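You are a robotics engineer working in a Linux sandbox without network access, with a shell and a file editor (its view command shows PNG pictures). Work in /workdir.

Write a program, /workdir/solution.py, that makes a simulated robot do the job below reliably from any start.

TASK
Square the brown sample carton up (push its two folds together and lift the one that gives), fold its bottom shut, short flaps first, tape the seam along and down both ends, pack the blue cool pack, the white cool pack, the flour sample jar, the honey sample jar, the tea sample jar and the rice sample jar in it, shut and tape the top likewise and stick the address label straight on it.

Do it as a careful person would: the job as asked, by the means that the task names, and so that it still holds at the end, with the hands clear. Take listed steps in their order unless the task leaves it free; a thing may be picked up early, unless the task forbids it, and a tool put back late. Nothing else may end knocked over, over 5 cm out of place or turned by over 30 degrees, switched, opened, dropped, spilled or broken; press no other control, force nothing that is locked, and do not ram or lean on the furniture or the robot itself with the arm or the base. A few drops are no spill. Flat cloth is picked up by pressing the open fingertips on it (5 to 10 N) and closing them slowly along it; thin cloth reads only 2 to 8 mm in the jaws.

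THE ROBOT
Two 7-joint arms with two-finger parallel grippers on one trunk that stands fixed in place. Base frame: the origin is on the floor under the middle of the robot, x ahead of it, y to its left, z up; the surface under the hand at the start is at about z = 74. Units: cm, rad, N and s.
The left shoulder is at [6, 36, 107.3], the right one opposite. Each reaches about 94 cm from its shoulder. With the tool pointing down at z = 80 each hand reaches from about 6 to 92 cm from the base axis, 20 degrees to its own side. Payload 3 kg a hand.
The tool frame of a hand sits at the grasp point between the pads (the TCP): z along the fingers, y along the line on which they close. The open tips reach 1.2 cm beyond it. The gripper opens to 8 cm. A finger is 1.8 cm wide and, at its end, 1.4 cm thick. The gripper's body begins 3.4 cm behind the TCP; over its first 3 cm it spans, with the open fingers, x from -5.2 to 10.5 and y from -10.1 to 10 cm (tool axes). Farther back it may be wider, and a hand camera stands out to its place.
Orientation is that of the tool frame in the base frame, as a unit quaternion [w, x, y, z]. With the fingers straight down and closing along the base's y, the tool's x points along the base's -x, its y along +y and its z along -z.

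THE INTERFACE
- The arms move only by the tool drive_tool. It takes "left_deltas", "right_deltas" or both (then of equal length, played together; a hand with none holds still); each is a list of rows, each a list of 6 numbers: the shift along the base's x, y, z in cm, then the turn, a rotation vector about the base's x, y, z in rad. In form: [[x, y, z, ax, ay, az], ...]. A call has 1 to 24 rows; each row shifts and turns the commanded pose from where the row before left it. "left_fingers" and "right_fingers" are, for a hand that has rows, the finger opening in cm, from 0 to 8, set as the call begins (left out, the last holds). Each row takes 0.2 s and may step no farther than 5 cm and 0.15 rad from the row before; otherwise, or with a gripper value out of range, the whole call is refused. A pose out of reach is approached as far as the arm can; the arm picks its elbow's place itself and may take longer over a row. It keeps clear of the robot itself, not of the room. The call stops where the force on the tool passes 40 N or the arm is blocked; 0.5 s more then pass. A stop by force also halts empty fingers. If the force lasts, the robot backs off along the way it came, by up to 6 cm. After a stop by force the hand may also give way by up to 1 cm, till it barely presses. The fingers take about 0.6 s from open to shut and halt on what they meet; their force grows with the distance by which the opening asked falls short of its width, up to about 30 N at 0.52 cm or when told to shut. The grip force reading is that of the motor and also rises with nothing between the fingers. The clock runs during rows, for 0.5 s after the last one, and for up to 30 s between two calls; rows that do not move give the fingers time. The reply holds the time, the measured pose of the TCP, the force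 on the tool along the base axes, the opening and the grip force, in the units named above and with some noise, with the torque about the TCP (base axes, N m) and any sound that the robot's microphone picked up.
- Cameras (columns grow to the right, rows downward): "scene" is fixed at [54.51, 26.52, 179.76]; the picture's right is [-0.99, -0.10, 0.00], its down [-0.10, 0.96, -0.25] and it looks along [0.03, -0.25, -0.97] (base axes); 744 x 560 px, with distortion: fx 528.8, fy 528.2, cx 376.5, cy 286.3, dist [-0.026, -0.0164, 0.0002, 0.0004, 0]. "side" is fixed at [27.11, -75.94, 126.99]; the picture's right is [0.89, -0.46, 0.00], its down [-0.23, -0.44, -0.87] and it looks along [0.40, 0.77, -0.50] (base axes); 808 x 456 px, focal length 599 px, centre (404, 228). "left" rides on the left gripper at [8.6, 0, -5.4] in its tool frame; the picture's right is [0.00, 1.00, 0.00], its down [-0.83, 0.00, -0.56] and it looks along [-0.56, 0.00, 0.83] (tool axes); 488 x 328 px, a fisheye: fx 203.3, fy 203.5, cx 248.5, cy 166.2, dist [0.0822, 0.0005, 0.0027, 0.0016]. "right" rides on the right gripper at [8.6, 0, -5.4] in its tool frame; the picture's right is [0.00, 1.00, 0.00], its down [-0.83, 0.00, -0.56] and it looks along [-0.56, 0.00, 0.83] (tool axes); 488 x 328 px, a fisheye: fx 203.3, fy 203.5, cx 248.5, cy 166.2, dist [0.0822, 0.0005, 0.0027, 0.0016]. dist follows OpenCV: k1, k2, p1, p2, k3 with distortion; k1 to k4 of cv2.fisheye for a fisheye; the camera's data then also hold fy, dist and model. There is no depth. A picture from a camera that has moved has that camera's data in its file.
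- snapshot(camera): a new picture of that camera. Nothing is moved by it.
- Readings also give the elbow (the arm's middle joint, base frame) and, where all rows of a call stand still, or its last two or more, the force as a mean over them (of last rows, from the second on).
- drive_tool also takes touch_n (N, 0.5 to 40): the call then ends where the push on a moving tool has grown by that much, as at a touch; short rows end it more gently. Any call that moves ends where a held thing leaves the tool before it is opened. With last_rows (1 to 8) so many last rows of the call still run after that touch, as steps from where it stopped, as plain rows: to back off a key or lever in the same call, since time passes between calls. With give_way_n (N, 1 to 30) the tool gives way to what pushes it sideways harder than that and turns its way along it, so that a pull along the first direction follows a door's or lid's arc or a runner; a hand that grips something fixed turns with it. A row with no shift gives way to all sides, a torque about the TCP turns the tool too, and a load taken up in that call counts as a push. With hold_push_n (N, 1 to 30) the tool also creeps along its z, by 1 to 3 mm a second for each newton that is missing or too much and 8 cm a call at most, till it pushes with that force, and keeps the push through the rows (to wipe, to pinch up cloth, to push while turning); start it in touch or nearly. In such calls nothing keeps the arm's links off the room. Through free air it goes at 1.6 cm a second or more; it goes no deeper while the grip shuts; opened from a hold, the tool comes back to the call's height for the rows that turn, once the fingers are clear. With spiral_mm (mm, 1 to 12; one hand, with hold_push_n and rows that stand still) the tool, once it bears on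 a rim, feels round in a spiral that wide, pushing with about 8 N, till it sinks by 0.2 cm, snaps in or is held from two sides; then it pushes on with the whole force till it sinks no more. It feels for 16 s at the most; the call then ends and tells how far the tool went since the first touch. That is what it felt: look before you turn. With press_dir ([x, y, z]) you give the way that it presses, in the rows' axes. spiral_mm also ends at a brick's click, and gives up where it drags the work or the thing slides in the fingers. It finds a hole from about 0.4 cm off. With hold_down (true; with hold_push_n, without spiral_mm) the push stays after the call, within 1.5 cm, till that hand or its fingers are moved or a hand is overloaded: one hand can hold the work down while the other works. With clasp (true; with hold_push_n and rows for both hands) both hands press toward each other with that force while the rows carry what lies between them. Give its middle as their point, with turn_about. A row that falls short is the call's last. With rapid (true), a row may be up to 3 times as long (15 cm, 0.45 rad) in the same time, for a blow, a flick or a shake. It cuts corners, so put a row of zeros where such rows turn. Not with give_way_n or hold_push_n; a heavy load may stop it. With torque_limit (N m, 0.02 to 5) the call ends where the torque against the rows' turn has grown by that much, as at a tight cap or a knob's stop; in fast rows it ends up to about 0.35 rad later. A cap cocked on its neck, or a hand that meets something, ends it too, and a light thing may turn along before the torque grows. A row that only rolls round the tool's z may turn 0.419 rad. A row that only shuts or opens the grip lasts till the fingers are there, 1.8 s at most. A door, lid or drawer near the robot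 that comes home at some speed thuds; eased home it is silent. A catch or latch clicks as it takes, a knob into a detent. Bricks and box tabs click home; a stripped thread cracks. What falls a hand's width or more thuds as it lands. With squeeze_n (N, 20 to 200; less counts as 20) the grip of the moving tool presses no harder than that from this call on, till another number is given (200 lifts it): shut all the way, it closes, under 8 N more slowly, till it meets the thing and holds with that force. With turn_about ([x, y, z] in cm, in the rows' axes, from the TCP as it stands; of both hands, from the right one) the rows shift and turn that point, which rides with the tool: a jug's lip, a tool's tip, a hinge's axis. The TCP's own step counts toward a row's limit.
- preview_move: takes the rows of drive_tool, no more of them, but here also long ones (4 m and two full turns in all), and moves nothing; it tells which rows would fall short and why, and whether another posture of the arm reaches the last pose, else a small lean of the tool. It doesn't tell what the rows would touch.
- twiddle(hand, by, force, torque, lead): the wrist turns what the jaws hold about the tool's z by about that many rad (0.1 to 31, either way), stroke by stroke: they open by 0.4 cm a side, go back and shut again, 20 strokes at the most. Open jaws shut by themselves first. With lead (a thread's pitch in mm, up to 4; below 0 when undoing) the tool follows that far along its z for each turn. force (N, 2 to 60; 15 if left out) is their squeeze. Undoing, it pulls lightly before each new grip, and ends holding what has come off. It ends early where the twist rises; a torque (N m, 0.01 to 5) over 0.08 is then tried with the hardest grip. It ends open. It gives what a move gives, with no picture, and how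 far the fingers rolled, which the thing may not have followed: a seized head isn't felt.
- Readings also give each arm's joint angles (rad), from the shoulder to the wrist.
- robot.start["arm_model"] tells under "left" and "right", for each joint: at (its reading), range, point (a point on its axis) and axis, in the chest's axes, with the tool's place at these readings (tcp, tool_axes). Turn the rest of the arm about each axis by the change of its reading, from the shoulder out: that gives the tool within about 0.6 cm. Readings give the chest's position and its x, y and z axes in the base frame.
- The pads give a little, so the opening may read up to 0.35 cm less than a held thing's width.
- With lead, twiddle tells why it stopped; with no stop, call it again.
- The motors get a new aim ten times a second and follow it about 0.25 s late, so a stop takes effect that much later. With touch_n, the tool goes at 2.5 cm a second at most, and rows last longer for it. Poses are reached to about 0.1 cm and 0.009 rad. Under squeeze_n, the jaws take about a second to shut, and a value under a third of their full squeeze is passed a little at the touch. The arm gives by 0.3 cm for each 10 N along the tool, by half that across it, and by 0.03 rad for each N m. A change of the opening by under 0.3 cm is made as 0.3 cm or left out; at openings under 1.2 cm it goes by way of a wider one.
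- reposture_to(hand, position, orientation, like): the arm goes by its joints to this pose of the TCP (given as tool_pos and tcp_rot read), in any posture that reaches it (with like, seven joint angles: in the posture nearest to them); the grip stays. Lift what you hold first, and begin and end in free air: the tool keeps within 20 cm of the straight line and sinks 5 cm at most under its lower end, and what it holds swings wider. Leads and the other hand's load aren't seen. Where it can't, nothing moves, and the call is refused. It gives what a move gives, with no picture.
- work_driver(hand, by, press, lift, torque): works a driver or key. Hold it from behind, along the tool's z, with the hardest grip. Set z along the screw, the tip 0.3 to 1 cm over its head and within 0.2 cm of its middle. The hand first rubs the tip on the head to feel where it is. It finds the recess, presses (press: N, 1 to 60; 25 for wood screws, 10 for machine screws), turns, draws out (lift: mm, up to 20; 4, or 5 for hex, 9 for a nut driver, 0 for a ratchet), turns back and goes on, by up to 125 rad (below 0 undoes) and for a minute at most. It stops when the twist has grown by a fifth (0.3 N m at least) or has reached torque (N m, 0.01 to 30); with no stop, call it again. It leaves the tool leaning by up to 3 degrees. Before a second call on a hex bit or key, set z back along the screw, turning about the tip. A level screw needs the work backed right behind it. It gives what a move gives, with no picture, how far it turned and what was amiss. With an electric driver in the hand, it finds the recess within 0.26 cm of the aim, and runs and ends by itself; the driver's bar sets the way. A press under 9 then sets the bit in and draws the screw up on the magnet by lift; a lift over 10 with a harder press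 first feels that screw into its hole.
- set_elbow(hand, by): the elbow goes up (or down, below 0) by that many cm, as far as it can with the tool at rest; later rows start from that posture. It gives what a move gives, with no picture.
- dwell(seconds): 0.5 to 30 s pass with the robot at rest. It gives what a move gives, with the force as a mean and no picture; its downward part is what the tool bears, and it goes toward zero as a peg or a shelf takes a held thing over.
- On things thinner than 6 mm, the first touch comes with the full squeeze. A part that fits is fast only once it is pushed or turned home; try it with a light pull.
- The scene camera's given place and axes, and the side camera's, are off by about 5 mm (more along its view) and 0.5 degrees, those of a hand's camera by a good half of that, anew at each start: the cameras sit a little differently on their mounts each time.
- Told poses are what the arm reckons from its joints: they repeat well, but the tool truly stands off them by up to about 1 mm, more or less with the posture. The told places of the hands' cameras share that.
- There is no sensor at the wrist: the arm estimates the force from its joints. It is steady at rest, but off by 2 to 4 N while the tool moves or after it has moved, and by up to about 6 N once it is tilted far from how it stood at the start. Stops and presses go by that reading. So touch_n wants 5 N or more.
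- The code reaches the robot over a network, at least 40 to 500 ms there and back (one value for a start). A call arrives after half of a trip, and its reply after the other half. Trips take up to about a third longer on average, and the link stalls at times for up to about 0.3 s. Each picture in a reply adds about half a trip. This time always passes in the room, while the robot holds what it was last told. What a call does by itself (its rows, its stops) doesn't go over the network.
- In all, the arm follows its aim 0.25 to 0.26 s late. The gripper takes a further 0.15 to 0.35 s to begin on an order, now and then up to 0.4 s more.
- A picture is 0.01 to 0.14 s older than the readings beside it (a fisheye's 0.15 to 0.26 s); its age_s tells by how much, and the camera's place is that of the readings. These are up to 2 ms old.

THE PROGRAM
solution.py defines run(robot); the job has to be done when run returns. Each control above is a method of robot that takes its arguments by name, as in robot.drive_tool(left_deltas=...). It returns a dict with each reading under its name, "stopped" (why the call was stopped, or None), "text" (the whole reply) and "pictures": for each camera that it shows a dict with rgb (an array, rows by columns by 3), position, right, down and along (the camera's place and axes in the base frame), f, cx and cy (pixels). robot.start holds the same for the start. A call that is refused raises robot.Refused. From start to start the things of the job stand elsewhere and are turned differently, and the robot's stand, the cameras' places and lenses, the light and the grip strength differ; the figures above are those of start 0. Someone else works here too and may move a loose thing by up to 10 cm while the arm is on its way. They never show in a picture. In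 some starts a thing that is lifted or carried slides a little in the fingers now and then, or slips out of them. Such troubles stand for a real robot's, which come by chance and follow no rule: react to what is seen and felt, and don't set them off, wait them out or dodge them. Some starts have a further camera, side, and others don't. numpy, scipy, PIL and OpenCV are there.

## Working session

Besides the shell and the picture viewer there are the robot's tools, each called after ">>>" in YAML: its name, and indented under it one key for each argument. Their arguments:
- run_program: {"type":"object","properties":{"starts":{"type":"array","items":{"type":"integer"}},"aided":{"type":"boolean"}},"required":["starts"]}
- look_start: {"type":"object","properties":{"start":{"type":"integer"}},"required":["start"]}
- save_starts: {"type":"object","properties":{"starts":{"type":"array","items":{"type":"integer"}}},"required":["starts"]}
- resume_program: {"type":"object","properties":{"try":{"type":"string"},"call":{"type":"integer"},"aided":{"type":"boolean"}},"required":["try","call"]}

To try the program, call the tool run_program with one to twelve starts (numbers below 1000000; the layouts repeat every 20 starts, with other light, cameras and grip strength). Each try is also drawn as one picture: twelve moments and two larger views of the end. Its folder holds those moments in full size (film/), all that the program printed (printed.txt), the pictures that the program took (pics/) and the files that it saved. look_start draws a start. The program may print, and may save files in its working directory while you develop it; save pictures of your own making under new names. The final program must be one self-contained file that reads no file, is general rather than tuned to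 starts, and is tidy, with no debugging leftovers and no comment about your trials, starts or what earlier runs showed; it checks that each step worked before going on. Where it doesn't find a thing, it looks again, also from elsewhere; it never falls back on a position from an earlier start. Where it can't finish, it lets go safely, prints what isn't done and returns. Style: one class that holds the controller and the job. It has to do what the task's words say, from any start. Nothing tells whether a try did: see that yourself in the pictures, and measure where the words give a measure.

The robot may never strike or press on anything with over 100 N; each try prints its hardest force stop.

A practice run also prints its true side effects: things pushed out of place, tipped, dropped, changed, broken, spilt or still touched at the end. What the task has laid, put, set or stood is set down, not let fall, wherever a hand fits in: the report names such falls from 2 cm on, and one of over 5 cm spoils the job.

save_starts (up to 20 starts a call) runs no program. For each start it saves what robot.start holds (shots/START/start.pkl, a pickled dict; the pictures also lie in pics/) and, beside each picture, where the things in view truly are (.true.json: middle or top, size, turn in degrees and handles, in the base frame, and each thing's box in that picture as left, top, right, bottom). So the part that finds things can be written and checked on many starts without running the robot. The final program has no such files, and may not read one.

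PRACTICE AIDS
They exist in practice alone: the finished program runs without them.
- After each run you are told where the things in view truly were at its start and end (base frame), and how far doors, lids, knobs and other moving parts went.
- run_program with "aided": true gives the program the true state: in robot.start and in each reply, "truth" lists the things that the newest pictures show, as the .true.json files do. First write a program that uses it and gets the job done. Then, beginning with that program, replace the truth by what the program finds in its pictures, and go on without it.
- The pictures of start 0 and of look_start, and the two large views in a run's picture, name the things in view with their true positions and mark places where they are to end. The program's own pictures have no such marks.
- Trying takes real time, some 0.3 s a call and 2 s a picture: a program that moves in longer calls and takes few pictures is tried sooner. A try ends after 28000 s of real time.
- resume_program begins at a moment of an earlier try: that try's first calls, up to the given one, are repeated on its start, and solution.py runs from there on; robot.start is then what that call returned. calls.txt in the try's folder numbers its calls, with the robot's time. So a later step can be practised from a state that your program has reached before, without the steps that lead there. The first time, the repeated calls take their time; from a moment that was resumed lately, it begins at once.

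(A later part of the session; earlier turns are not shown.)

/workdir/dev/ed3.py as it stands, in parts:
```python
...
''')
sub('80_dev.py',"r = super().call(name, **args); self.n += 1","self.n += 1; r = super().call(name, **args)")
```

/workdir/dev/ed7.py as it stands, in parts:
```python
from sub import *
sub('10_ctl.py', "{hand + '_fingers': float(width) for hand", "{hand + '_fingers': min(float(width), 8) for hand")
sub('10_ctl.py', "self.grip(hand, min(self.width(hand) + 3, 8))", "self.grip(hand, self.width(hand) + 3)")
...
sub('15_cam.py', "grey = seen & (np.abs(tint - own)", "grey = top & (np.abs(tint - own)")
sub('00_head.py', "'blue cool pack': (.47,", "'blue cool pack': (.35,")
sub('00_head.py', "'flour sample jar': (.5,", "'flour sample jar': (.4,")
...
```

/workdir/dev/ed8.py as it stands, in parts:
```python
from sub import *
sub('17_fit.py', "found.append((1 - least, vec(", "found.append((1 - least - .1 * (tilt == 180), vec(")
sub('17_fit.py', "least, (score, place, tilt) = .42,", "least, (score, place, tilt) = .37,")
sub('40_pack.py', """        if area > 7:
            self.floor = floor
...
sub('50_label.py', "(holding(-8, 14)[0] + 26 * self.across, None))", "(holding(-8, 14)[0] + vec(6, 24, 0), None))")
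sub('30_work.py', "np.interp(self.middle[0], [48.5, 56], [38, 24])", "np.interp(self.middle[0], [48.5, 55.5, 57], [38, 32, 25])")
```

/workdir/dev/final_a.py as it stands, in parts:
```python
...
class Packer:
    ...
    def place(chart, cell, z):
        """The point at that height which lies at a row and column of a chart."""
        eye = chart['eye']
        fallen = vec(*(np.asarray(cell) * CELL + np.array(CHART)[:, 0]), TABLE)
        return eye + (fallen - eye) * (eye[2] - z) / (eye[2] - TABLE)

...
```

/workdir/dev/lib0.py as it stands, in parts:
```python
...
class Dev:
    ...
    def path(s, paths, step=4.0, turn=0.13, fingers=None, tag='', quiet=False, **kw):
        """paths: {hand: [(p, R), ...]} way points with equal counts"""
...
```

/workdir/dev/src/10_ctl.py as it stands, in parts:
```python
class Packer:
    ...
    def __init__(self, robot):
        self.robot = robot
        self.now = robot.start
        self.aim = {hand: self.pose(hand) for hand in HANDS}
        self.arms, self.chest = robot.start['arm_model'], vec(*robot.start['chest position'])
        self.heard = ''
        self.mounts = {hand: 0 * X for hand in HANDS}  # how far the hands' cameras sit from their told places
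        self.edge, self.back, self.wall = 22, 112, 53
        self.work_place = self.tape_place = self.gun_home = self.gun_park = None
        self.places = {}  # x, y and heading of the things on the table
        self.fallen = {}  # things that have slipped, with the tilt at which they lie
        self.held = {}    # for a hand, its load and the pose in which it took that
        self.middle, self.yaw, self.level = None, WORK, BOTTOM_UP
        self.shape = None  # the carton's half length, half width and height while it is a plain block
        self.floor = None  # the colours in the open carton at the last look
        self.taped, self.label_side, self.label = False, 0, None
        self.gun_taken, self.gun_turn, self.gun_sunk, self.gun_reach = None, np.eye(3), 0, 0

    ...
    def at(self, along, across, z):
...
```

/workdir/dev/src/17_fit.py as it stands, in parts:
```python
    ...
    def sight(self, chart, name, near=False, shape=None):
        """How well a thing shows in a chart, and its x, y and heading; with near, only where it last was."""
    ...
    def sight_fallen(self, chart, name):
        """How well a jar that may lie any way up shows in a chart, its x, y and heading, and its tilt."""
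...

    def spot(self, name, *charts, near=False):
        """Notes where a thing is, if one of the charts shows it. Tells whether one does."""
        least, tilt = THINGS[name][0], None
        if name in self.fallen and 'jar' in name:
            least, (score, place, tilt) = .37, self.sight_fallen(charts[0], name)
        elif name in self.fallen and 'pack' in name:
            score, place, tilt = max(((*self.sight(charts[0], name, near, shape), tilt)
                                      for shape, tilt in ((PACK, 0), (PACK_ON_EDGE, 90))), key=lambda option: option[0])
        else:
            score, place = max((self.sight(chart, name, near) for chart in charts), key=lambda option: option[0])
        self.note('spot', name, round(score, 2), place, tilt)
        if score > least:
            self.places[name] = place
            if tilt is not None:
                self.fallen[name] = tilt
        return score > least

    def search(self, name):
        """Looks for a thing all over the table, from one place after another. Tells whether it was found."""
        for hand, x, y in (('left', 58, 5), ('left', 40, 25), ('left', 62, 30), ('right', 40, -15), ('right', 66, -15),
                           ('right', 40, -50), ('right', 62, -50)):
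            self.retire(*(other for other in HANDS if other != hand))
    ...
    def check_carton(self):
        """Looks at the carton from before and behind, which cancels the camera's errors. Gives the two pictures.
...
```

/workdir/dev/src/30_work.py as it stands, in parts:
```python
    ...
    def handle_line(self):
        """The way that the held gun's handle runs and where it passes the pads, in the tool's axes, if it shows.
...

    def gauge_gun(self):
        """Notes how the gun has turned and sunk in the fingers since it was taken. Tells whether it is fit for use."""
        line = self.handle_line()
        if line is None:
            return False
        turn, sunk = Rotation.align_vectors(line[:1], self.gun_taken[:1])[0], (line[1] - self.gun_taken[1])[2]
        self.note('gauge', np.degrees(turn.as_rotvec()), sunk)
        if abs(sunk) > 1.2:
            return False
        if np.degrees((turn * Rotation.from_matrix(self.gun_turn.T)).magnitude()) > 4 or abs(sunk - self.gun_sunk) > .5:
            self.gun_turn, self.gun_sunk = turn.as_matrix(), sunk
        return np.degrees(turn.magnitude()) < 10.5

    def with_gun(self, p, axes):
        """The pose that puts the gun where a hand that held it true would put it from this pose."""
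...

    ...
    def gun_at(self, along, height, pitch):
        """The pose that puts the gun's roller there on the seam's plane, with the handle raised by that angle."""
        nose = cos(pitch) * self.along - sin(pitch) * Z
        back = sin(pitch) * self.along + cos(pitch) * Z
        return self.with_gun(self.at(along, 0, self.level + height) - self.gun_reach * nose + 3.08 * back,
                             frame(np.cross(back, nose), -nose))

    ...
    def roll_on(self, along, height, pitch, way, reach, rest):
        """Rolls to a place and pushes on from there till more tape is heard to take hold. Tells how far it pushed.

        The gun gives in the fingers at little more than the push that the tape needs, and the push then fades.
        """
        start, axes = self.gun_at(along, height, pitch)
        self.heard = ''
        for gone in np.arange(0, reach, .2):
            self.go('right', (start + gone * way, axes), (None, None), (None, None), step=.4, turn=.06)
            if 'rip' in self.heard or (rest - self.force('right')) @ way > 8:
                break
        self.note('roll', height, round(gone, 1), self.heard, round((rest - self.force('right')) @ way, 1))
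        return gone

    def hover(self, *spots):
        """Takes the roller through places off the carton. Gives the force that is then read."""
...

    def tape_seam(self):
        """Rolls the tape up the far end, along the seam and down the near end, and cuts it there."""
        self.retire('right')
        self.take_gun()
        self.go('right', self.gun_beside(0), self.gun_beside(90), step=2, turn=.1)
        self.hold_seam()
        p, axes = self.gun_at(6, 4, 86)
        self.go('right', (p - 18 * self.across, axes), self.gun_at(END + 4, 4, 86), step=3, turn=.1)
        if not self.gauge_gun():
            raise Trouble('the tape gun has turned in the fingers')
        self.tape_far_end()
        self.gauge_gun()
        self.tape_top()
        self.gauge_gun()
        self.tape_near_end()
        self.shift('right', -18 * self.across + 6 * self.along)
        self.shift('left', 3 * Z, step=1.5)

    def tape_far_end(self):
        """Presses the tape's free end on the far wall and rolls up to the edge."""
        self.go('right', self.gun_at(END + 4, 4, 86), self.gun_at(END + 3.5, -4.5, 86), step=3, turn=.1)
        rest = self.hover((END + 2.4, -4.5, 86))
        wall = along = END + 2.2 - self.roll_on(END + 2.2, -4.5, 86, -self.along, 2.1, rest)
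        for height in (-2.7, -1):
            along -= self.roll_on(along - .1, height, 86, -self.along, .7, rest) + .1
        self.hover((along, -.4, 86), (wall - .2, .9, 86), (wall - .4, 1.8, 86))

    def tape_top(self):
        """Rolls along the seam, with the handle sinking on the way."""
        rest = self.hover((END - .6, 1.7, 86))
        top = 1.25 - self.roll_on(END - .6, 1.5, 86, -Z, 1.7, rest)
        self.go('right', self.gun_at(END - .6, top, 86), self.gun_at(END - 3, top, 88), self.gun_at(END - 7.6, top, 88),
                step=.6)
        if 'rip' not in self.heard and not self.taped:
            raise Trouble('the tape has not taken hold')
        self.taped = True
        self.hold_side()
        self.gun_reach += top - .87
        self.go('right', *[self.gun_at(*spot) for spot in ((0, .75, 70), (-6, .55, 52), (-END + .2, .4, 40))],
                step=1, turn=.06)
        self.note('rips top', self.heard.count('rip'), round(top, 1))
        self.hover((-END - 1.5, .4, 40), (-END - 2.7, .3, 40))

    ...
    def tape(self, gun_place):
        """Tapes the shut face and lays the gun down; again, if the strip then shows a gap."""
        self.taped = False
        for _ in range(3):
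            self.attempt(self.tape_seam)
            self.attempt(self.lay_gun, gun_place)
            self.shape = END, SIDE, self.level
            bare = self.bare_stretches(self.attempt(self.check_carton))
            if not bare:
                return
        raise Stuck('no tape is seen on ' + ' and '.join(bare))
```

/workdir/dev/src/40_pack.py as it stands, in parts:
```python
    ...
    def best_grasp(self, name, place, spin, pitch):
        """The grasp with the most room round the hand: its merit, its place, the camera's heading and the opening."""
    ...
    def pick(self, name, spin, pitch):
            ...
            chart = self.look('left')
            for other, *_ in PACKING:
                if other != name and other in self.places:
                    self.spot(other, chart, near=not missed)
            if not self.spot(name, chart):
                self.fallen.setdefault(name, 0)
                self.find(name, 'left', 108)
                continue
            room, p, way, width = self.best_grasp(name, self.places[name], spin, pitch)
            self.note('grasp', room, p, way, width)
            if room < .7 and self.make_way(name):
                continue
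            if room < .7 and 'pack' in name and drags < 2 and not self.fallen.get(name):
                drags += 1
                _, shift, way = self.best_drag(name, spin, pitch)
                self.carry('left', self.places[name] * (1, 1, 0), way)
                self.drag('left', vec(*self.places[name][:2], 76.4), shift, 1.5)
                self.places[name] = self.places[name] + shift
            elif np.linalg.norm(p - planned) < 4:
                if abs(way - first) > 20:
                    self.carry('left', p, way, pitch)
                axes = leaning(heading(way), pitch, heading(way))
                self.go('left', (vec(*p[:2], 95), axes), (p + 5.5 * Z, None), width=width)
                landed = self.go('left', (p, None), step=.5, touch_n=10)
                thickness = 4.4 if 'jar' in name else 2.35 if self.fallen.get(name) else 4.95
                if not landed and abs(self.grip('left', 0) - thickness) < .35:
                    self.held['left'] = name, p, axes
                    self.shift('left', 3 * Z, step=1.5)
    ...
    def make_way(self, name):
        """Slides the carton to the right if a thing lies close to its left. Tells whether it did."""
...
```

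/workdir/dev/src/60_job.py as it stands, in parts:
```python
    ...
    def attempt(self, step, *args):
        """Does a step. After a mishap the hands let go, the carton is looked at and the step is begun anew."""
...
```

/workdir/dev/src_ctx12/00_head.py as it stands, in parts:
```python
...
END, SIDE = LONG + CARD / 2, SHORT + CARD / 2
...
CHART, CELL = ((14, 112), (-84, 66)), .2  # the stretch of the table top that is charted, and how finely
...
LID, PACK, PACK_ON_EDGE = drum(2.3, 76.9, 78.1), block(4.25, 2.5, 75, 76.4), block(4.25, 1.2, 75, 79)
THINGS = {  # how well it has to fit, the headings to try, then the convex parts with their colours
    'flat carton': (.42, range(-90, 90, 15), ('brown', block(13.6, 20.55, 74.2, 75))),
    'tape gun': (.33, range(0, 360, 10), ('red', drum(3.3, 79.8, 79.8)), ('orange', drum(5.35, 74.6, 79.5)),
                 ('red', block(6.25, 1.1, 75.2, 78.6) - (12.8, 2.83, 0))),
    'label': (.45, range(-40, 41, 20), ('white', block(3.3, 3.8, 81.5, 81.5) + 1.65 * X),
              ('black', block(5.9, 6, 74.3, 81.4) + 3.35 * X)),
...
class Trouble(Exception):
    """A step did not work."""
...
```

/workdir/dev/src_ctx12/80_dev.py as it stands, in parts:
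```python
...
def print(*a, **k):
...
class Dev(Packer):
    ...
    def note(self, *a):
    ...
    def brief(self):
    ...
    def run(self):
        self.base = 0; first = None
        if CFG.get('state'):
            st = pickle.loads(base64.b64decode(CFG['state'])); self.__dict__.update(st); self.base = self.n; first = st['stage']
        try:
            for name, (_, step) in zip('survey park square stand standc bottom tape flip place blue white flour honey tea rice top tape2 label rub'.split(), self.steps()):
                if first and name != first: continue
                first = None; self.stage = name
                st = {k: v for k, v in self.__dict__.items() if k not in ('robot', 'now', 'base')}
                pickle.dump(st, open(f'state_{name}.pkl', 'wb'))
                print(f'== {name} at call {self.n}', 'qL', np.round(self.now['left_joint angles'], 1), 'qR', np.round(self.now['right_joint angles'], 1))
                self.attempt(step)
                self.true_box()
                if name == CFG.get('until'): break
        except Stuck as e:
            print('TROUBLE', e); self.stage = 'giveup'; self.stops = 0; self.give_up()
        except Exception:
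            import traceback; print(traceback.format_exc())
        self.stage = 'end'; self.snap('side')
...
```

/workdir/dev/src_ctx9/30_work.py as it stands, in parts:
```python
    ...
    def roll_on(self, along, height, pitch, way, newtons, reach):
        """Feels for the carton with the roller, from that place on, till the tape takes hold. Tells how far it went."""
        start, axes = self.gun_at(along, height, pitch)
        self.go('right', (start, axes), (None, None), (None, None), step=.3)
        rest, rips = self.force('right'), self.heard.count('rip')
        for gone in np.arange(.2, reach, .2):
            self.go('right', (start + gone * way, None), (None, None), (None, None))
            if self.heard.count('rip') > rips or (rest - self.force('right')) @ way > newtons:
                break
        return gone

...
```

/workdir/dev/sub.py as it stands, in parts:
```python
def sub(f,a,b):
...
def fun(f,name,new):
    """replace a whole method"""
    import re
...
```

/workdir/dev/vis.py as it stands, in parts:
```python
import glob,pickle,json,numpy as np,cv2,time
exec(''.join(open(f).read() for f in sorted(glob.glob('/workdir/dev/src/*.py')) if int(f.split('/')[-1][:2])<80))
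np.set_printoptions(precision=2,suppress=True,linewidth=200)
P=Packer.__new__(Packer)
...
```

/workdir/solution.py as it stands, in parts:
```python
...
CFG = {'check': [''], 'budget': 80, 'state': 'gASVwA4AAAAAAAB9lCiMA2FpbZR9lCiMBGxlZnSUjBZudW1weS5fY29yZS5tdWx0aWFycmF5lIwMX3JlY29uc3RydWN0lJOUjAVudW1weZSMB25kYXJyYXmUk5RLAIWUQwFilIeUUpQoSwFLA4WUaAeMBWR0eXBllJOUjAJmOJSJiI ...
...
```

View /workdir/v/a.png

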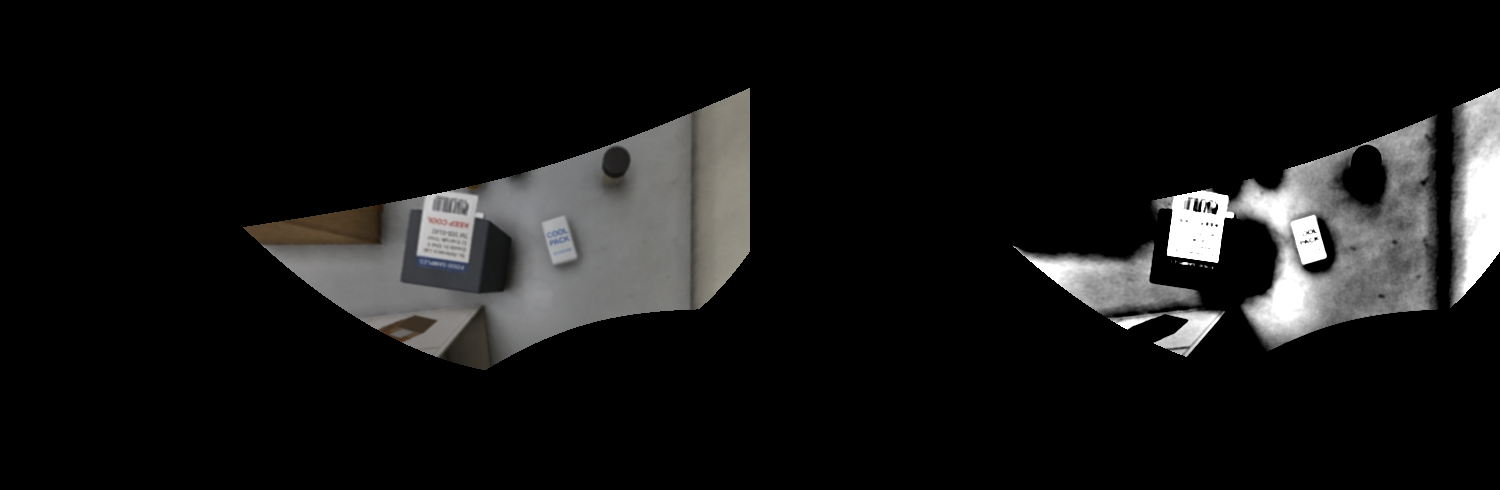

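```bash
cd /workdir/dev; cat > ed11.py <<'EOF'
import sys; sys.path.insert(0,'/workdir/dev')
from sub import sub, fun
fun('17_fit.py','patches','''
    def likely(self, name, p):
        """Whether a thing may be at a place: on the table, and not among what stands at the table's back."""
        close = name in self.places and np.linalg.norm(p[:2] - self.places[name][:2]) < 13
        return self.edge + 1 < p[0] < 95 and p[1] < self.wall and (p[0] < self.back or p[1] > 15 or close)

    def patches(self, chart, like, part, name):
        """The middles of the most marked patches of a colour that are as large as a part of that thing."""
        small, radius = like[::2, ::2], np.ptp(part[:, :2], axis=0).mean() / 2
        inner, outer = (cv2.GaussianBlur(small, (0, 0), k * radius / CELL / 2) for k in (.5, 1.1))
        relief = inner - outer
        peaks = np.argwhere((relief == ndimage.maximum_filter(relief, int(radius / CELL / 2))) & (relief > .06))
        peaks = peaks[np.argsort(-relief[tuple(peaks.T)])]
        return [p for peak in peaks if self.likely(name, p := self.place(chart, 2 * peak, part[:, 2].mean()))][:6]
''')
fun('17_fit.py','spot','''
    def spot(self, name, *charts, near=False):
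        """Notes where a thing is, if one of the charts shows it. Tells whether one does."""
        least, shapes = THINGS[name][0], {None: None}
        if 'white' in name:  # glare on the table may pass for white, unless the chart is dimmed
            charts += tuple({**chart, 'rgb': chart['rgb'] / 1.1} for chart in charts)
        if name in self.fallen and 'pack' in name:
            shapes = {0: PACK, 90: PACK_ON_EDGE}
        if name in self.fallen and 'jar' in name:
            least, options = .37, [self.sight_fallen(chart, name) for chart in charts]
        else:
            options = [(*self.sight(chart, name, near, shape), tilt)
                       for chart in charts for tilt, shape in shapes.items()]
        options = [option for option in options if option[0] > least and self.likely(name, option[1])]
        self.note('spot', name, *max([(round(s, 2), p, t) for s, p, t in options], key=lambda o: o[0], default=(0, None, None)))
        if options:
            _, self.places[name], tilt = max(options, key=lambda option: option[0])
            if tilt is not None:
                self.fallen[name] = tilt
        return bool(options)
''')
sub('40_pack.py','''            room, p, way, width = self.best_grasp(name, self.places[name], spin, pitch)
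            self.note('grasp', room, p, way, width)
            if room < .7 and self.make_way(name):
                continue
''','''            room, p, way, width = self.best_grasp(name, self.places[name], spin, pitch)
            self.note('grasp', room, p, way, width)
            if np.linalg.norm(p - planned) > 4 or room < .7 and self.make_way(name):
                continue
''')
sub('40_pack.py','''            elif np.linalg.norm(p - planned) < 4:
''','''            else:
''')
# taping
fun('30_work.py','gauge_gun','''
    def gauge_gun(self, slack=2.5):
        """Notes how the gun has turned and sunk in the fingers since it was taken. Tells whether it is fit for use."""
        line = self.handle_line()
        if line is None:
            return False
        turn, sunk = Rotation.align_vectors(line[:1], self.gun_taken[:1])[0], (line[1] - self.gun_taken[1])[2]
        self.note('gauge', np.degrees(turn.as_rotvec()), sunk)
        if abs(sunk) > 1.2:
            return False
        change = turn * Rotation.from_matrix(self.gun_turn.T)
        if np.degrees(change.magnitude()) > slack or abs(sunk - self.gun_sunk) > .5:
            self.gun_turn, self.gun_sunk = turn.as_matrix(), sunk
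        return np.degrees(turn.magnitude()) < 10.5
''')
sub('30_work.py','if not self.gauge_gun():','if not self.gauge_gun(slack=1.3):')
sub('30_work.py','self.with_gun(self.at(along, 0, self.level + height)','self.with_gun(self.at(along, -.2, self.level + height)')
sub('30_work.py','''        self.heard = ''
        for gone in np.arange(0, reach, .2):''','''        rips = self.heard.count('rip')
        for gone in np.arange(0, reach, .2):''')
sub('30_work.py','''            if 'rip' in self.heard or (rest''','''            if self.heard.count('rip') > rips or (rest''')
sub('30_work.py','''round(gone, 1), self.heard, round(''','''round(gone, 1), self.heard.count('rip') - rips, round(''')
sub('30_work.py','''    def tape_seam(self):''','''    def check_hold(self, stretch):
        """The tape is heard as it takes hold, except where some lies already."""
        if 'rip' in self.heard:
            self.taped.add(stretch)
        if stretch not in self.taped:
            raise Trouble(f'the tape has not taken hold on the {stretch}')

    def tape_seam(self):''')
sub('30_work.py','''        wall = along = END + 2.2 - self.roll_on(END + 2.2, -4.5, 86, -self.along, 2.1, rest)
''','''        self.heard = ''
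        wall = along = END + 2.2 - self.roll_on(END + 2.2, -4.5, 86, -self.along, 2.3, rest)
''')
sub('30_work.py','''(wall - .4, 1.8, 86))
''','''(wall - .4, 1.8, 86))
        self.check_hold('far end')
''')
sub('30_work.py','''        rest = self.hover((END - .6, 1.7, 86))
''','''        rest = self.hover((END - .6, 1.7, 86))
        self.heard = ''
''')
sub('30_work.py','''        if 'rip' not in self.heard and not self.taped:
            raise Trouble('the tape has not taken hold')
        self.taped = True
''','''        self.check_hold('top')
''')
sub('30_work.py','''        self.taped = False
        for _ in range(3):
            self.attempt(self.tape_seam)
            self.attempt(self.lay_gun, gun_place)
            self.shape = END, SIDE, self.level
''','''        self.taped, self.shape = set(), (END, SIDE, self.level)
        for _ in range(3):
            self.attempt(self.tape_seam)
            self.attempt(self.lay_gun, gun_place)
''')
f='10_ctl.py' if 'self.taped, self.label_side' in open('/workdir/dev/src/10_ctl.py').read() else '00_head.py'
sub(f,'''        self.taped, self.label_side, self.label = False, 0, None
''','''        self.taped = set()  # the stretches of the seam on which the tape has taken hold
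        self.label_side, self.label = 0, None
''')
sub('80_dev.py','''                self.attempt(step)
''','''                if name in CFG['check']:
                    keep = self.middle, self.yaw, self.shape; self.shape = END, SIDE, self.level; print('   GABLE', self.brief())
                    with suppress(Trouble): self.check_carton()
                    self.middle, self.yaw, self.shape = keep
                self.attempt(step)
''')
EOF
python3 ed11.py; cat > /tmp/ev4.py <<'EOF'
import sys; sys.path.insert(0,'/workdir/dev')
from vis import *
from multiprocessing import Pool
cv2.setNumThreads(1)
I=[x for x in pickle.load(open('/tmp/idx.pkl','rb')) if '/06' in x[0] and x[3]>7 and x[2][1]>-5]
n='white cool pack'
def job(x):
    f,T,p,w=x; d=pickle.load(open(f,'rb')); P.edge,P.wall=d['table']; P.back=80; P.places={k:v for k,v in d['places'].items() if k!=n}; P.middle,P.yaw,P.level=d['box']
    if 'label' not in P.places: return None
    ch=P.chart(d['pic']); t=T.get(n); there=t is not None and t[0][1]>-3; o=[]
    for c in (ch,{**ch,'rgb':ch['rgb']/1.1}):
        s,q=P.sight(c,n); e=np.hypot(q[0]-t[0][0],q[1]-t[0][1]) if there and q is not None else 99
        o.append((s if q is not None and P.likely(n,q) else 0,e,q))
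    return f[14:-9],there and np.hypot(t[0][0]-p[0],t[0][1]-p[1])<8,o
if __name__=='__main__':
    R=[r for r in Pool(2).map(job,I[::int(sys.argv[1])]) if r]; print(len(R))
    for k in (0,1):
        print(k,'close',sorted(round(float(o[k][0]),2) for f,c,o in R if c)[:10],'err',np.percentile([o[k][1] for f,c,o in R if c],[50,95,100]),'false',sorted(((round(float(o[k][0]),2),f,o[k][2][:2].round().tolist()) for f,c,o in R if o[k][1]>2.5 and o[k][2] is not None),reverse=True)[:3])
EOF
time timeout 250 python3 /tmp/ev4.py 3; ./b notruth budget=1300 check=tape,tape2
```

```text
113
0 close [0.55, 0.56, 0.57, 0.61, 0.63, 0.66, 0.69, 0.71, 0.72, 0.72] err [0.25 0.58 0.7 ] false [(0.47, '061_start104/357_tea', [36.0, -14.0]), (0.33, '069_start138/013_survey', [62.0, 18.0]), (0.33, '069_start122/521_tea', [74.0, -19.0])]
1 close [0.52, 0.53, 0.58, 0.59, 0.62, 0.63, 0.65, 0.66, 0.67, 0.68] err [0.28 0.6  0.71] false [(0.33, '061_start104/357_tea', [36.0, -15.0]), (0.32, '065_start103/346_tea', [31.0, -20.0]), (0.22, '068_start117/357_tea', [69.0, -21.0])]
real	0m26.369s
user	0m45.437s
sys	0m1.625s
```

>>> run_program:
  starts: [140,141,150,152,153,154,155,156,157,158,159,166]
  aided: true

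```text
start 140: the program ran to its end; ended at 1276 s after 653 calls; force stops 0; side effects: none; picture: runs/075_start140/film.png
truly, at the start (base frame, cm): brown sample carton middle [64.1, -9.6, 74.2], turned -91.0 degrees; blue cool pack middle [56.9, 22.4, 75.2], turned 174.0 degrees; brown sample carton inside top [59.6, -9.5, 82.8], turned -91.0 degrees; white cool pack middle [66.5, 29.7, 75.2], turned -96.0 degrees; flour sample jar middle [47.8, 0.6, 76.0], turned 0.0 degrees; honey sample jar middle [60.6, 39.3, 76.0], turned -96.0 degrees; tea sample jar middle [63.7, 9.2, 76.0], turned -168.0 degrees; rice sample jar middle [65.0, 20.2, 76.0], turned 169.0 degrees; address label middle [79.0, 12.3, 81.5], turned -68.0 degrees; brown sample carton back wall middle [63.9, -26.5, 75.2], turned to 178.0 degrees (shut 90.0, open 0.0); brown sample carton back bottom flap middle [54.5, -26.4, 75.2], turned to 0.0 degrees (shut 90.0, open 0.0); brown sample carton right wall middle [63.9, -30.1, 74.5], turned to 2.0 degrees (shut 90.0, open 0.0); brown sample carton back top flap middle [73.3, -26.6, 75.2], turned to 0.0 degrees (shut 90.0, open 0.0); brown sample carton right bottom flap middle [54.9, -30.0, 74.5], turned to -0.0 degrees (shut 90.0, open 0.0); brown sample carton right top flap middle [72.8, -30.2, 74.5], turned to -0.0 degrees (shut 90.0, open 0.0); brown sample carton left wall middle [64.1, -6.0, 74.9], turned to 2.0 degrees (shut 90.0, open 0.0)
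truly, at the end (base frame, cm): brown sample carton middle [55.6, -12.0, 79.2], turned 20.0 degrees; address label middle [56.8, -16.1, 84.5], turned -69.0 degrees; brown sample carton left top flap middle [51.2, -22.8, 83.9], turned to 89.8 degrees (shut 90.0, open 0.0); brown sample carton back top flap middle [60.2, -24.2, 84.3], turned to 89.8 degrees (shut 90.0, open 0.0); brown sample carton left wall middle [47.2, -24.3, 79.2], turned to 89.4 degrees (shut 90.0, open 0.0); brown sample carton back wall middle [61.7, -28.3, 79.2], turned to 90.6 degrees (shut 90.0, open 0.0); brown sample carton front top flap middle [57.0, -16.1, 84.3], turned to 90.1 degrees (shut 90.0, open 0.0); brown sample carton right top flap middle [66.0, -17.5, 83.9], turned to 89.8 degrees (shut 90.0, open 0.0); red tape gun middle [73.9, -55.8, 76.9], turned -8.0 degrees
truly, parts that move: brown sample carton back wall turns from 90 (shut) to 0 (open) degrees: 178 at the start, 46.5 to 178 on the way, 90.6 at the end; brown sample carton back bottom flap turns from 90 (shut) to 0 (open) degrees: 0 at the start, 0 to 90.3 on the way, 90 at the end; brown sample carton right wall turns from 90 (shut) to 0 (open) degrees: 2 at the start, 2 to 133.5 on the way, 89.4 at the end; brown sample carton back top flap turns from 90 (shut) to 0 (open) degrees: 0 at the start, -6.4 to 90.3 on the way, 89.8 at the end; brown sample carton right bottom flap turns from 90 (shut) to 0 (open) degrees: -0 at the start, -0 to 144.9 on the way, 89.7 at the end; brown sample carton right top flap turns from 90 (shut) to 0 (open) degrees: -0 at the start, -1.5 to 116.7 on the way, 89.8 at the end; brown sample carton left wall turns from 90 (shut) to 0 (open) degrees: 2 at the start, 2 to 133.4 on the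 way, 89.4 at the end; brown sample carton front bottom flap turns from 90 (shut) to 0 (open) degrees: 0 at the start, 0 to 90.3 on the way, 90 at the end

start 141: the program ran to its end; ended at 1437 s after 685 calls; force stops 0; side effects: none; picture: runs/075_start141/film.png
truly, at the start (base frame, cm): brown sample carton middle [51.8, -9.5, 74.2], turned -62.0 degrees; blue cool pack middle [36.6, 25.6, 75.2], turned -78.0 degrees; brown sample carton inside top [47.9, -11.6, 82.8], turned -62.0 degrees; white cool pack middle [62.6, 28.0, 75.2], turned 106.0 degrees; flour sample jar middle [38.1, 9.5, 76.0], turned -96.0 degrees; honey sample jar middle [49.8, 10.3, 76.0], turned -83.0 degrees; tea sample jar middle [47.4, 18.6, 76.0], turned 71.0 degrees; rice sample jar middle [49.5, 37.9, 76.0], turned 170.0 degrees; address label middle [63.0, 12.1, 81.5], turned -98.0 degrees; brown sample carton back top flap middle [68.2, -20.0, 75.2], turned to 0.0 degrees (shut 90.0, open 0.0); leaflet middle [86.7, -7.1, 87.3], turned -84.0 degrees; brown sample carton right top flap middle [69.5, -23.3, 74.5], turned to -0.0 degrees (shut 90.0, open 0.0); brown sample carton back wall middle [59.9, -24.4, 75.2], turned to 178.0 degrees (shut 90.0, open 0.0); brown sample carton right wall middle [61.6, -27.6, 74.5], turned to 2.0 degrees (shut 90.0, open 0.0); brown sample carton front top flap middle [60.1, -5.0, 74.2], turned to 0.0 degrees (shut 90.0, open 0.0); brown sample carton left top flap middle [58.1, -2.1, 74.9], turned to 0.0 degrees (shut 90.0, open 0.0)
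truly, at the end (base frame, cm): brown sample carton middle [54.0, -11.0, 79.2], turned 20.0 degrees; address label middle [55.7, -15.2, 84.5], turned -70.0 degrees; red tape gun middle [57.4, -55.8, 76.9], turned 16.0 degrees; brown sample carton left top flap middle [49.8, -21.7, 83.9], turned to 89.9 degrees (shut 90.0, open 0.0); brown sample carton back top flap middle [58.8, -23.1, 84.3], turned to 89.8 degrees (shut 90.0, open 0.0); brown sample carton back wall middle [60.3, -27.2, 79.2], turned to 91.3 degrees (shut 90.0, open 0.0); brown sample carton left wall middle [45.7, -23.3, 79.2], turned to 88.7 degrees (shut 90.0, open 0.0); label feeder middle [65.6, 11.7, 77.7], turned -98.0 degrees; brown sample carton front top flap middle [55.5, -15.0, 84.3], turned to 90.1 degrees (shut 90.0, open 0.0); brown sample carton right top flap middle [64.6, -16.5, 83.9], turned to 89.9 degrees (shut 90.0, open 0.0); brown sample carton back bottom flap middle [58.8, -23.1, 74.2], turned to 90.0 degrees (shut 90.0, open 0.0)
truly, parts that move: brown sample carton back top flap turns from 90 (shut) to 0 (open) degrees: 0 at the start, -7.2 to 90.3 on the way, 89.8 at the end; brown sample carton right top flap turns from 90 (shut) to 0 (open) degrees: -0 at the start, -1.1 to 115.6 on the way, 89.9 at the end; brown sample carton back wall turns from 90 (shut) to 0 (open) degrees: 178 at the start, 45.7 to 178 on the way, 91.3 at the end; brown sample carton right wall turns from 90 (shut) to 0 (open) degrees: 2 at the start, 2 to 134.3 on the way, 88.7 at the end; brown sample carton front top flap turns from 90 (shut) to 0 (open) degrees: 0 at the start, -0.6 to 90.3 on the way, 90.1 at the end; brown sample carton left top flap turns from 90 (shut) to 0 (open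) degrees: 0 at the start, -1.5 to 116.3 on the way, 89.9 at the end; brown sample carton right bottom flap turns from 90 (shut) to 0 (open) degrees: -0 at the start, -0 to 147.4 on the way, 89.7 at the end; brown sample carton back bottom flap turns from 90 (shut) to 0 (open) degrees: 0 at the start, -0.2 to 90.3 on the way, 90 at the end

start 150: the program ran to its end; ended at 1250 s after 654 calls; force stops 0; side effects: none; picture: runs/075_start150/film.png
truly, at the start (base frame, cm): brown sample carton middle [61.0, -2.9, 74.2], turned -97.0 degrees; blue cool pack middle [42.1, 32.5, 75.2], turned 62.0 degrees; brown sample carton inside top [56.6, -2.3, 82.8], turned -97.0 degrees; white cool pack middle [57.5, 37.9, 75.2], turned 21.0 degrees; flour sample jar middle [38.2, 15.4, 76.0], turned -163.0 degrees; honey sample jar middle [41.3, 24.0, 76.0], turned 158.0 degrees; tea sample jar middle [38.4, 3.3, 76.0], turned 17.0 degrees; rice sample jar middle [58.4, 23.1, 76.0], turned -74.0 degrees; address label middle [67.0, 21.5, 81.5], turned -90.0 degrees; brown sample carton back wall middle [58.9, -19.7, 75.2], turned to 178.0 degrees (shut 90.0, open 0.0); brown sample carton back top flap middle [68.2, -20.9, 75.2], turned to 0.0 degrees (shut 90.0, open 0.0); brown sample carton right wall middle [58.4, -23.2, 74.5], turned to 2.0 degrees (shut 90.0, open 0.0); brown sample carton left wall middle [61.4, 0.6, 74.9], turned to 2.0 degrees (shut 90.0, open 0.0); brown sample carton back bottom flap middle [49.6, -18.6, 75.2], turned to 0.0 degrees (shut 90.0, open 0.0); brown sample carton front top flap middle [70.3, -4.0, 74.2], turned to 0.0 degrees (shut 90.0, open 0.0); brown sample carton right top flap middle [67.4, -24.3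, 74.5], turned to -0.0 degrees (shut 90.0, open 0.0)
truly, at the end (base frame, cm): brown sample carton middle [54.0, -11.1, 79.2], turned 20.0 degrees; address label middle [56.1, -15.1, 84.5], turned -70.0 degrees; red tape gun middle [56.1, -47.4, 76.9], turned 8.0 degrees; brown sample carton left top flap middle [49.7, -21.9, 83.9], turned to 89.8 degrees (shut 90.0, open 0.0); brown sample carton back top flap middle [58.7, -23.3, 84.3], turned to 89.8 degrees (shut 90.0, open 0.0); brown sample carton back wall middle [60.2, -27.3, 79.2], turned to 90.7 degrees (shut 90.0, open 0.0); brown sample carton left wall middle [45.6, -23.4, 79.2], turned to 89.4 degrees (shut 90.0, open 0.0); label feeder middle [69.6, 21.5, 77.7], turned -90.0 degrees; brown sample carton front top flap middle [55.5, -15.2, 84.3], turned to 90.1 degrees (shut 90.0, open 0.0); brown sample carton right top flap middle [64.5, -16.5, 83.9], turned to 89.8 degrees (shut 90.0, open 0.0)
truly, parts that move: brown sample carton back wall turns from 90 (shut) to 0 (open) degrees: 178 at the start, 46.3 to 178 on the way, 90.7 at the end; brown sample carton back top flap turns from 90 (shut) to 0 (open) degrees: 0 at the start, -7 to 90.3 on the way, 89.8 at the end; brown sample carton right wall turns from 90 (shut) to 0 (open) degrees: 2 at the start, 2 to 133.7 on the way, 89.4 at the end; brown sample carton left wall turns from 90 (shut) to 0 (open) degrees: 2 at the start, 2 to 133.7 on the way, 89.4 at the end; brown sample carton back bottom flap turns from 90 (shut) to 0 (open) degrees: 0 at the start, -0.2 to 90.3 on the way, 90 at the end; brown sample carton front top flap turns from 90 (shut) to 0 (open) degrees: 0 at the start, -0.8 to 90.3 on the way, 90.1 at the end;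 brown sample carton right top flap turns from 90 (shut) to 0 (open) degrees: -0 at the start, -1.2 to 115.2 on the way, 89.8 at the end; brown sample carton right bottom flap turns from 90 (shut) to 0 (open) degrees: -0 at the start, -0 to 145.4 on the way, 89.7 at the end

start 152: the program ran to its end; ended at 1518 s after 671 calls; force stops 1, the hardest at 40 N; side effects: none; picture: runs/075_start152/film.png
truly, at the start (base frame, cm): brown sample carton middle [59.0, -8.5, 74.2], turned -90.0 degrees; blue cool pack middle [51.0, 21.5, 75.2], turned 58.0 degrees; brown sample carton inside top [54.5, -8.5, 82.8], turned -90.0 degrees; white cool pack middle [67.6, 32.5, 75.2], turned 92.0 degrees; flour sample jar middle [50.7, 12.0, 76.0], turned -178.0 degrees; honey sample jar middle [56.4, 34.5, 76.0], turned 139.0 degrees; tea sample jar middle [61.7, 8.4, 76.0], turned 8.0 degrees; rice sample jar middle [62.0, 24.7, 76.0], turned -114.0 degrees; address label middle [72.0, 16.5, 81.5], turned -90.0 degrees; brown sample carton left top flap middle [68.0, -5.0, 74.9], turned to 0.0 degrees (shut 90.0, open 0.0); brown sample carton front top flap middle [68.4, -8.5, 74.2], turned to 0.0 degrees (shut 90.0, open 0.0); brown sample carton left wall middle [59.0, -5.0, 74.9], turned to 2.0 degrees (shut 90.0, open 0.0); brown sample carton back top flap middle [68.4, -25.5, 75.2], turned to 0.0 degrees (shut 90.0, open 0.0); brown sample carton back wall middle [59.0, -25.5, 75.2], turned to 178.0 degrees (shut 90.0, open 0.0); brown sample carton left bottom flap middle [50.0, -5.0, 74.9], turned to 0.0 degrees (shut 90.0, open 0.0); brown sample carton front bottom flap middle [49.6, -8.5, 74.2], turned to 0.0 degrees (shut 90.0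, open 0.0)
truly, at the end (base frame, cm): brown sample carton middle [54.1, -10.8, 79.2], turned 21.0 degrees; address label middle [56.3, -14.6, 84.5], turned -69.0 degrees; red tape gun middle [60.7, -51.8, 76.9], turned 8.0 degrees; brown sample carton left top flap middle [50.0, -21.7, 83.9], turned to 89.8 degrees (shut 90.0, open 0.0); brown sample carton back top flap middle [59.0, -23.0, 84.3], turned to 89.8 degrees (shut 90.0, open 0.0); brown sample carton back wall middle [60.5, -27.0, 79.2], turned to 90.4 degrees (shut 90.0, open 0.0); brown sample carton left wall middle [46.0, -23.3, 79.2], turned to 89.6 degrees (shut 90.0, open 0.0); brown sample carton front top flap middle [55.7, -14.9, 84.3], turned to 90.1 degrees (shut 90.0, open 0.0); label feeder middle [74.6, 16.5, 77.7], turned -90.0 degrees; brown sample carton right top flap middle [64.7, -16.1, 83.9], turned to 89.8 degrees (shut 90.0, open 0.0)
truly, parts that move: brown sample carton left top flap turns from 90 (shut) to 0 (open) degrees: 0 at the start, -1.4 to 118.4 on the way, 89.8 at the end; brown sample carton front top flap turns from 90 (shut) to 0 (open) degrees: 0 at the start, -0.2 to 90.3 on the way, 90.1 at the end; brown sample carton left wall turns from 90 (shut) to 0 (open) degrees: 2 at the start, 2 to 135 on the way, 89.6 at the end; brown sample carton back top flap turns from 90 (shut) to 0 (open) degrees: 0 at the start, -7.3 to 90.3 on the way, 89.8 at the end; brown sample carton back wall turns from 90 (shut) to 0 (open) degrees: 178 at the start, 45 to 178 on the way, 90.4 at the end; brown sample carton left bottom flap turns from 90 (shut) to 0 (open) degrees: 0 at the start, 0 to 144.6 on the way, 89.7 at the end; brown sample carton front bottom flap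 turns from 90 (shut) to 0 (open) degrees: 0 at the start, 0 to 90.3 on the way, 90 at the end; brown sample carton right bottom flap turns from 90 (shut) to 0 (open) degrees: -0 at the start, -0 to 146.6 on the way, 89.7 at the end

start 153: the program ran to its end; ended at 1329 s after 646 calls; force stops 0; side effects: none; picture: runs/075_start153/film.png
truly, at the start (base frame, cm): brown sample carton middle [52.1, -3.8, 74.2], turned -106.0 degrees; blue cool pack middle [36.4, 37.3, 75.2], turned -161.0 degrees; brown sample carton inside top [47.8, -2.6, 82.8], turned -106.0 degrees; white cool pack middle [48.2, 31.8, 75.2], turned 47.0 degrees; flour sample jar middle [45.3, 15.9, 76.0], turned 37.0 degrees; honey sample jar middle [35.3, 14.3, 76.0], turned 147.0 degrees; tea sample jar middle [54.0, 20.5, 76.0], turned 178.0 degrees; rice sample jar middle [35.6, 24.7, 76.0], turned 118.0 degrees; address label middle [63.4, 23.7, 81.5], turned -68.0 degrees; brown sample carton left top flap middle [61.7, -2.9, 74.9], turned to 0.0 degrees (shut 90.0, open 0.0); brown sample carton left wall middle [53.1, -0.4, 74.9], turned to 2.0 degrees (shut 90.0, open 0.0); brown sample carton front top flap middle [61.1, -6.4, 74.2], turned to 0.0 degrees (shut 90.0, open 0.0); label feeder middle [65.8, 24.6, 77.7], turned -68.0 degrees; brown sample carton left bottom flap middle [44.4, 2.0, 74.9], turned to 0.0 degrees (shut 90.0, open 0.0); brown sample carton front bottom flap middle [43.1, -1.2, 74.2], turned to 0.0 degrees (shut 90.0, open 0.0); brown sample carton back top flap middle [56.5, -22.7, 75.2], turned to 0.0 degrees (shut 90.0, open 0.0)
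truly, at the end (base frame, cm): brown sample carton middle [54.2, -11.0, 79.2], turned 21.0 degrees; address label middle [55.5, -15.3, 84.5], turned -70.0 degrees; red tape gun middle [49.5, -47.5, 76.9], turned 1.0 degrees; brown sample carton left top flap middle [49.9, -21.9, 83.9], turned to 89.8 degrees (shut 90.0, open 0.0); label feeder middle [65.8, 24.6, 77.7], turned -68.0 degrees; brown sample carton back top flap middle [58.9, -23.2, 84.3], turned to 89.7 degrees (shut 90.0, open 0.0); brown sample carton back wall middle [60.5, -27.2, 79.2], turned to 90.7 degrees (shut 90.0, open 0.0); brown sample carton left wall middle [45.9, -23.4, 79.2], turned to 89.3 degrees (shut 90.0, open 0.0); brown sample carton front top flap middle [55.7, -15.1, 84.3], turned to 90.1 degrees (shut 90.0, open 0.0); brown sample carton right top flap middle [64.7, -16.4, 83.9], turned to 89.8 degrees (shut 90.0, open 0.0); brown sample carton back bottom flap middle [58.9, -23.2, 74.2], turned to 90.0 degrees (shut 90.0, open 0.0)
truly, parts that move: brown sample carton left top flap turns from 90 (shut) to 0 (open) degrees: 0 at the start, -1.5 to 116.8 on the way, 89.8 at the end; brown sample carton left wall turns from 90 (shut) to 0 (open) degrees: 2 at the start, 2 to 134.5 on the way, 89.3 at the end; brown sample carton front top flap turns from 90 (shut) to 0 (open) degrees: 0 at the start, -0.4 to 90.3 on the way, 90.1 at the end; brown sample carton left bottom flap turns from 90 (shut) to 0 (open) degrees: 0 at the start, 0 to 145 on the way, 89.7 at the end; brown sample carton front bottom flap turns from 90 (shut) to 0 (open) degrees: 0 at the start, 0 to 90.3 on the way, 90 at the end; brown sample carton back top flap turns from 90 (shut) to 0 (open) degrees: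 0 at the start, -6.8 to 90.3 on the way, 89.7 at the end; brown sample carton back wall turns from 90 (shut) to 0 (open) degrees: 178 at the start, 45.5 to 178 on the way, 90.7 at the end; brown sample carton right top flap turns from 90 (shut) to 0 (open) degrees: -0 at the start, -1.2 to 115.5 on the way, 89.8 at the end

start 154: the program ran to its end; ended at 1400 s after 707 calls; force stops 0; side effects: none; picture: runs/075_start154/film.png
truly, at the start (base frame, cm): brown sample carton middle [57.4, -4.8, 74.2], turned -75.0 degrees; blue cool pack middle [37.0, 25.8, 75.2], turned 110.0 degrees; brown sample carton inside top [53.1, -5.9, 82.8], turned -75.0 degrees; white cool pack middle [58.1, 35.1, 75.2], turned 52.0 degrees; flour sample jar middle [35.1, 7.3, 76.0], turned -38.0 degrees; honey sample jar middle [51.8, 24.7, 76.0], turned 35.0 degrees; tea sample jar middle [45.0, 16.7, 76.0], turned -22.0 degrees; rice sample jar middle [42.4, 39.9, 76.0], turned -35.0 degrees; address label middle [67.6, 21.3, 81.5], turned -121.0 degrees; brown sample carton left bottom flap middle [47.8, -3.7, 74.9], turned to 0.0 degrees (shut 90.0, open 0.0); brown sample carton front bottom flap middle [48.3, -7.2, 74.2], turned to 0.0 degrees (shut 90.0, open 0.0); brown sample carton left wall middle [56.5, -1.4, 74.9], turned to 2.0 degrees (shut 90.0, open 0.0); brown sample carton back bottom flap middle [52.7, -23.6, 75.2], turned to 0.0 degrees (shut 90.0, open 0.0); brown sample carton left top flap middle [65.2, 0.9, 74.9], turned to 0.0 degrees (shut 90.0, open 0.0); brown sample carton front top flap middle [66.5, -2.4, 74.2], turned to 0.0 degrees (shut 90.0, open 0.0); brown sample carton back wall middle [61.8, -21.2, 75.2],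 turned to 178.0 degrees (shut 90.0, open 0.0)
truly, at the end (base frame, cm): brown sample carton middle [54.1, -11.1, 79.2], turned 20.0 degrees; address label middle [55.8, -15.3, 84.5], turned -71.0 degrees; red tape gun middle [54.4, -46.0, 76.9], turned -2.0 degrees; brown sample carton left top flap middle [49.9, -21.9, 83.9], turned to 89.8 degrees (shut 90.0, open 0.0); brown sample carton back top flap middle [58.9, -23.3, 84.3], turned to 89.8 degrees (shut 90.0, open 0.0); brown sample carton back wall middle [60.4, -27.3, 79.2], turned to 90.7 degrees (shut 90.0, open 0.0); brown sample carton left wall middle [45.9, -23.5, 79.2], turned to 89.3 degrees (shut 90.0, open 0.0); label feeder middle [69.8, 19.9, 77.7], turned -121.0 degrees; brown sample carton front top flap middle [55.7, -15.2, 84.3], turned to 90.1 degrees (shut 90.0, open 0.0); brown sample carton right top flap middle [64.7, -16.5, 83.9], turned to 89.8 degrees (shut 90.0, open 0.0); brown sample carton back bottom flap middle [58.9, -23.3, 74.2], turned to 90.0 degrees (shut 90.0, open 0.0)
truly, parts that move: brown sample carton left bottom flap turns from 90 (shut) to 0 (open) degrees: 0 at the start, 0 to 145.3 on the way, 89.7 at the end; brown sample carton front bottom flap turns from 90 (shut) to 0 (open) degrees: 0 at the start, 0 to 90.3 on the way, 90 at the end; brown sample carton left wall turns from 90 (shut) to 0 (open) degrees: 2 at the start, 2 to 133.2 on the way, 89.3 at the end; brown sample carton back bottom flap turns from 90 (shut) to 0 (open) degrees: 0 at the start, -0.1 to 90.3 on the way, 90 at the end; brown sample carton left top flap turns from 90 (shut) to 0 (open) degrees: 0 at the start, -1.5 to 116.1 on the way, 89.8 at the end; brown sample carton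 front top flap turns from 90 (shut) to 0 (open) degrees: 0 at the start, -0.7 to 90.3 on the way, 90.1 at the end; brown sample carton back wall turns from 90 (shut) to 0 (open) degrees: 178 at the start, 46.8 to 178 on the way, 90.7 at the end; brown sample carton right bottom flap turns from 90 (shut) to 0 (open) degrees: -0 at the start, -0 to 147.9 on the way, 89.7 at the end

start 155: the program ran to its end; ended at 1436 s after 727 calls; force stops 0; side effects: none; picture: runs/075_start155/film.png
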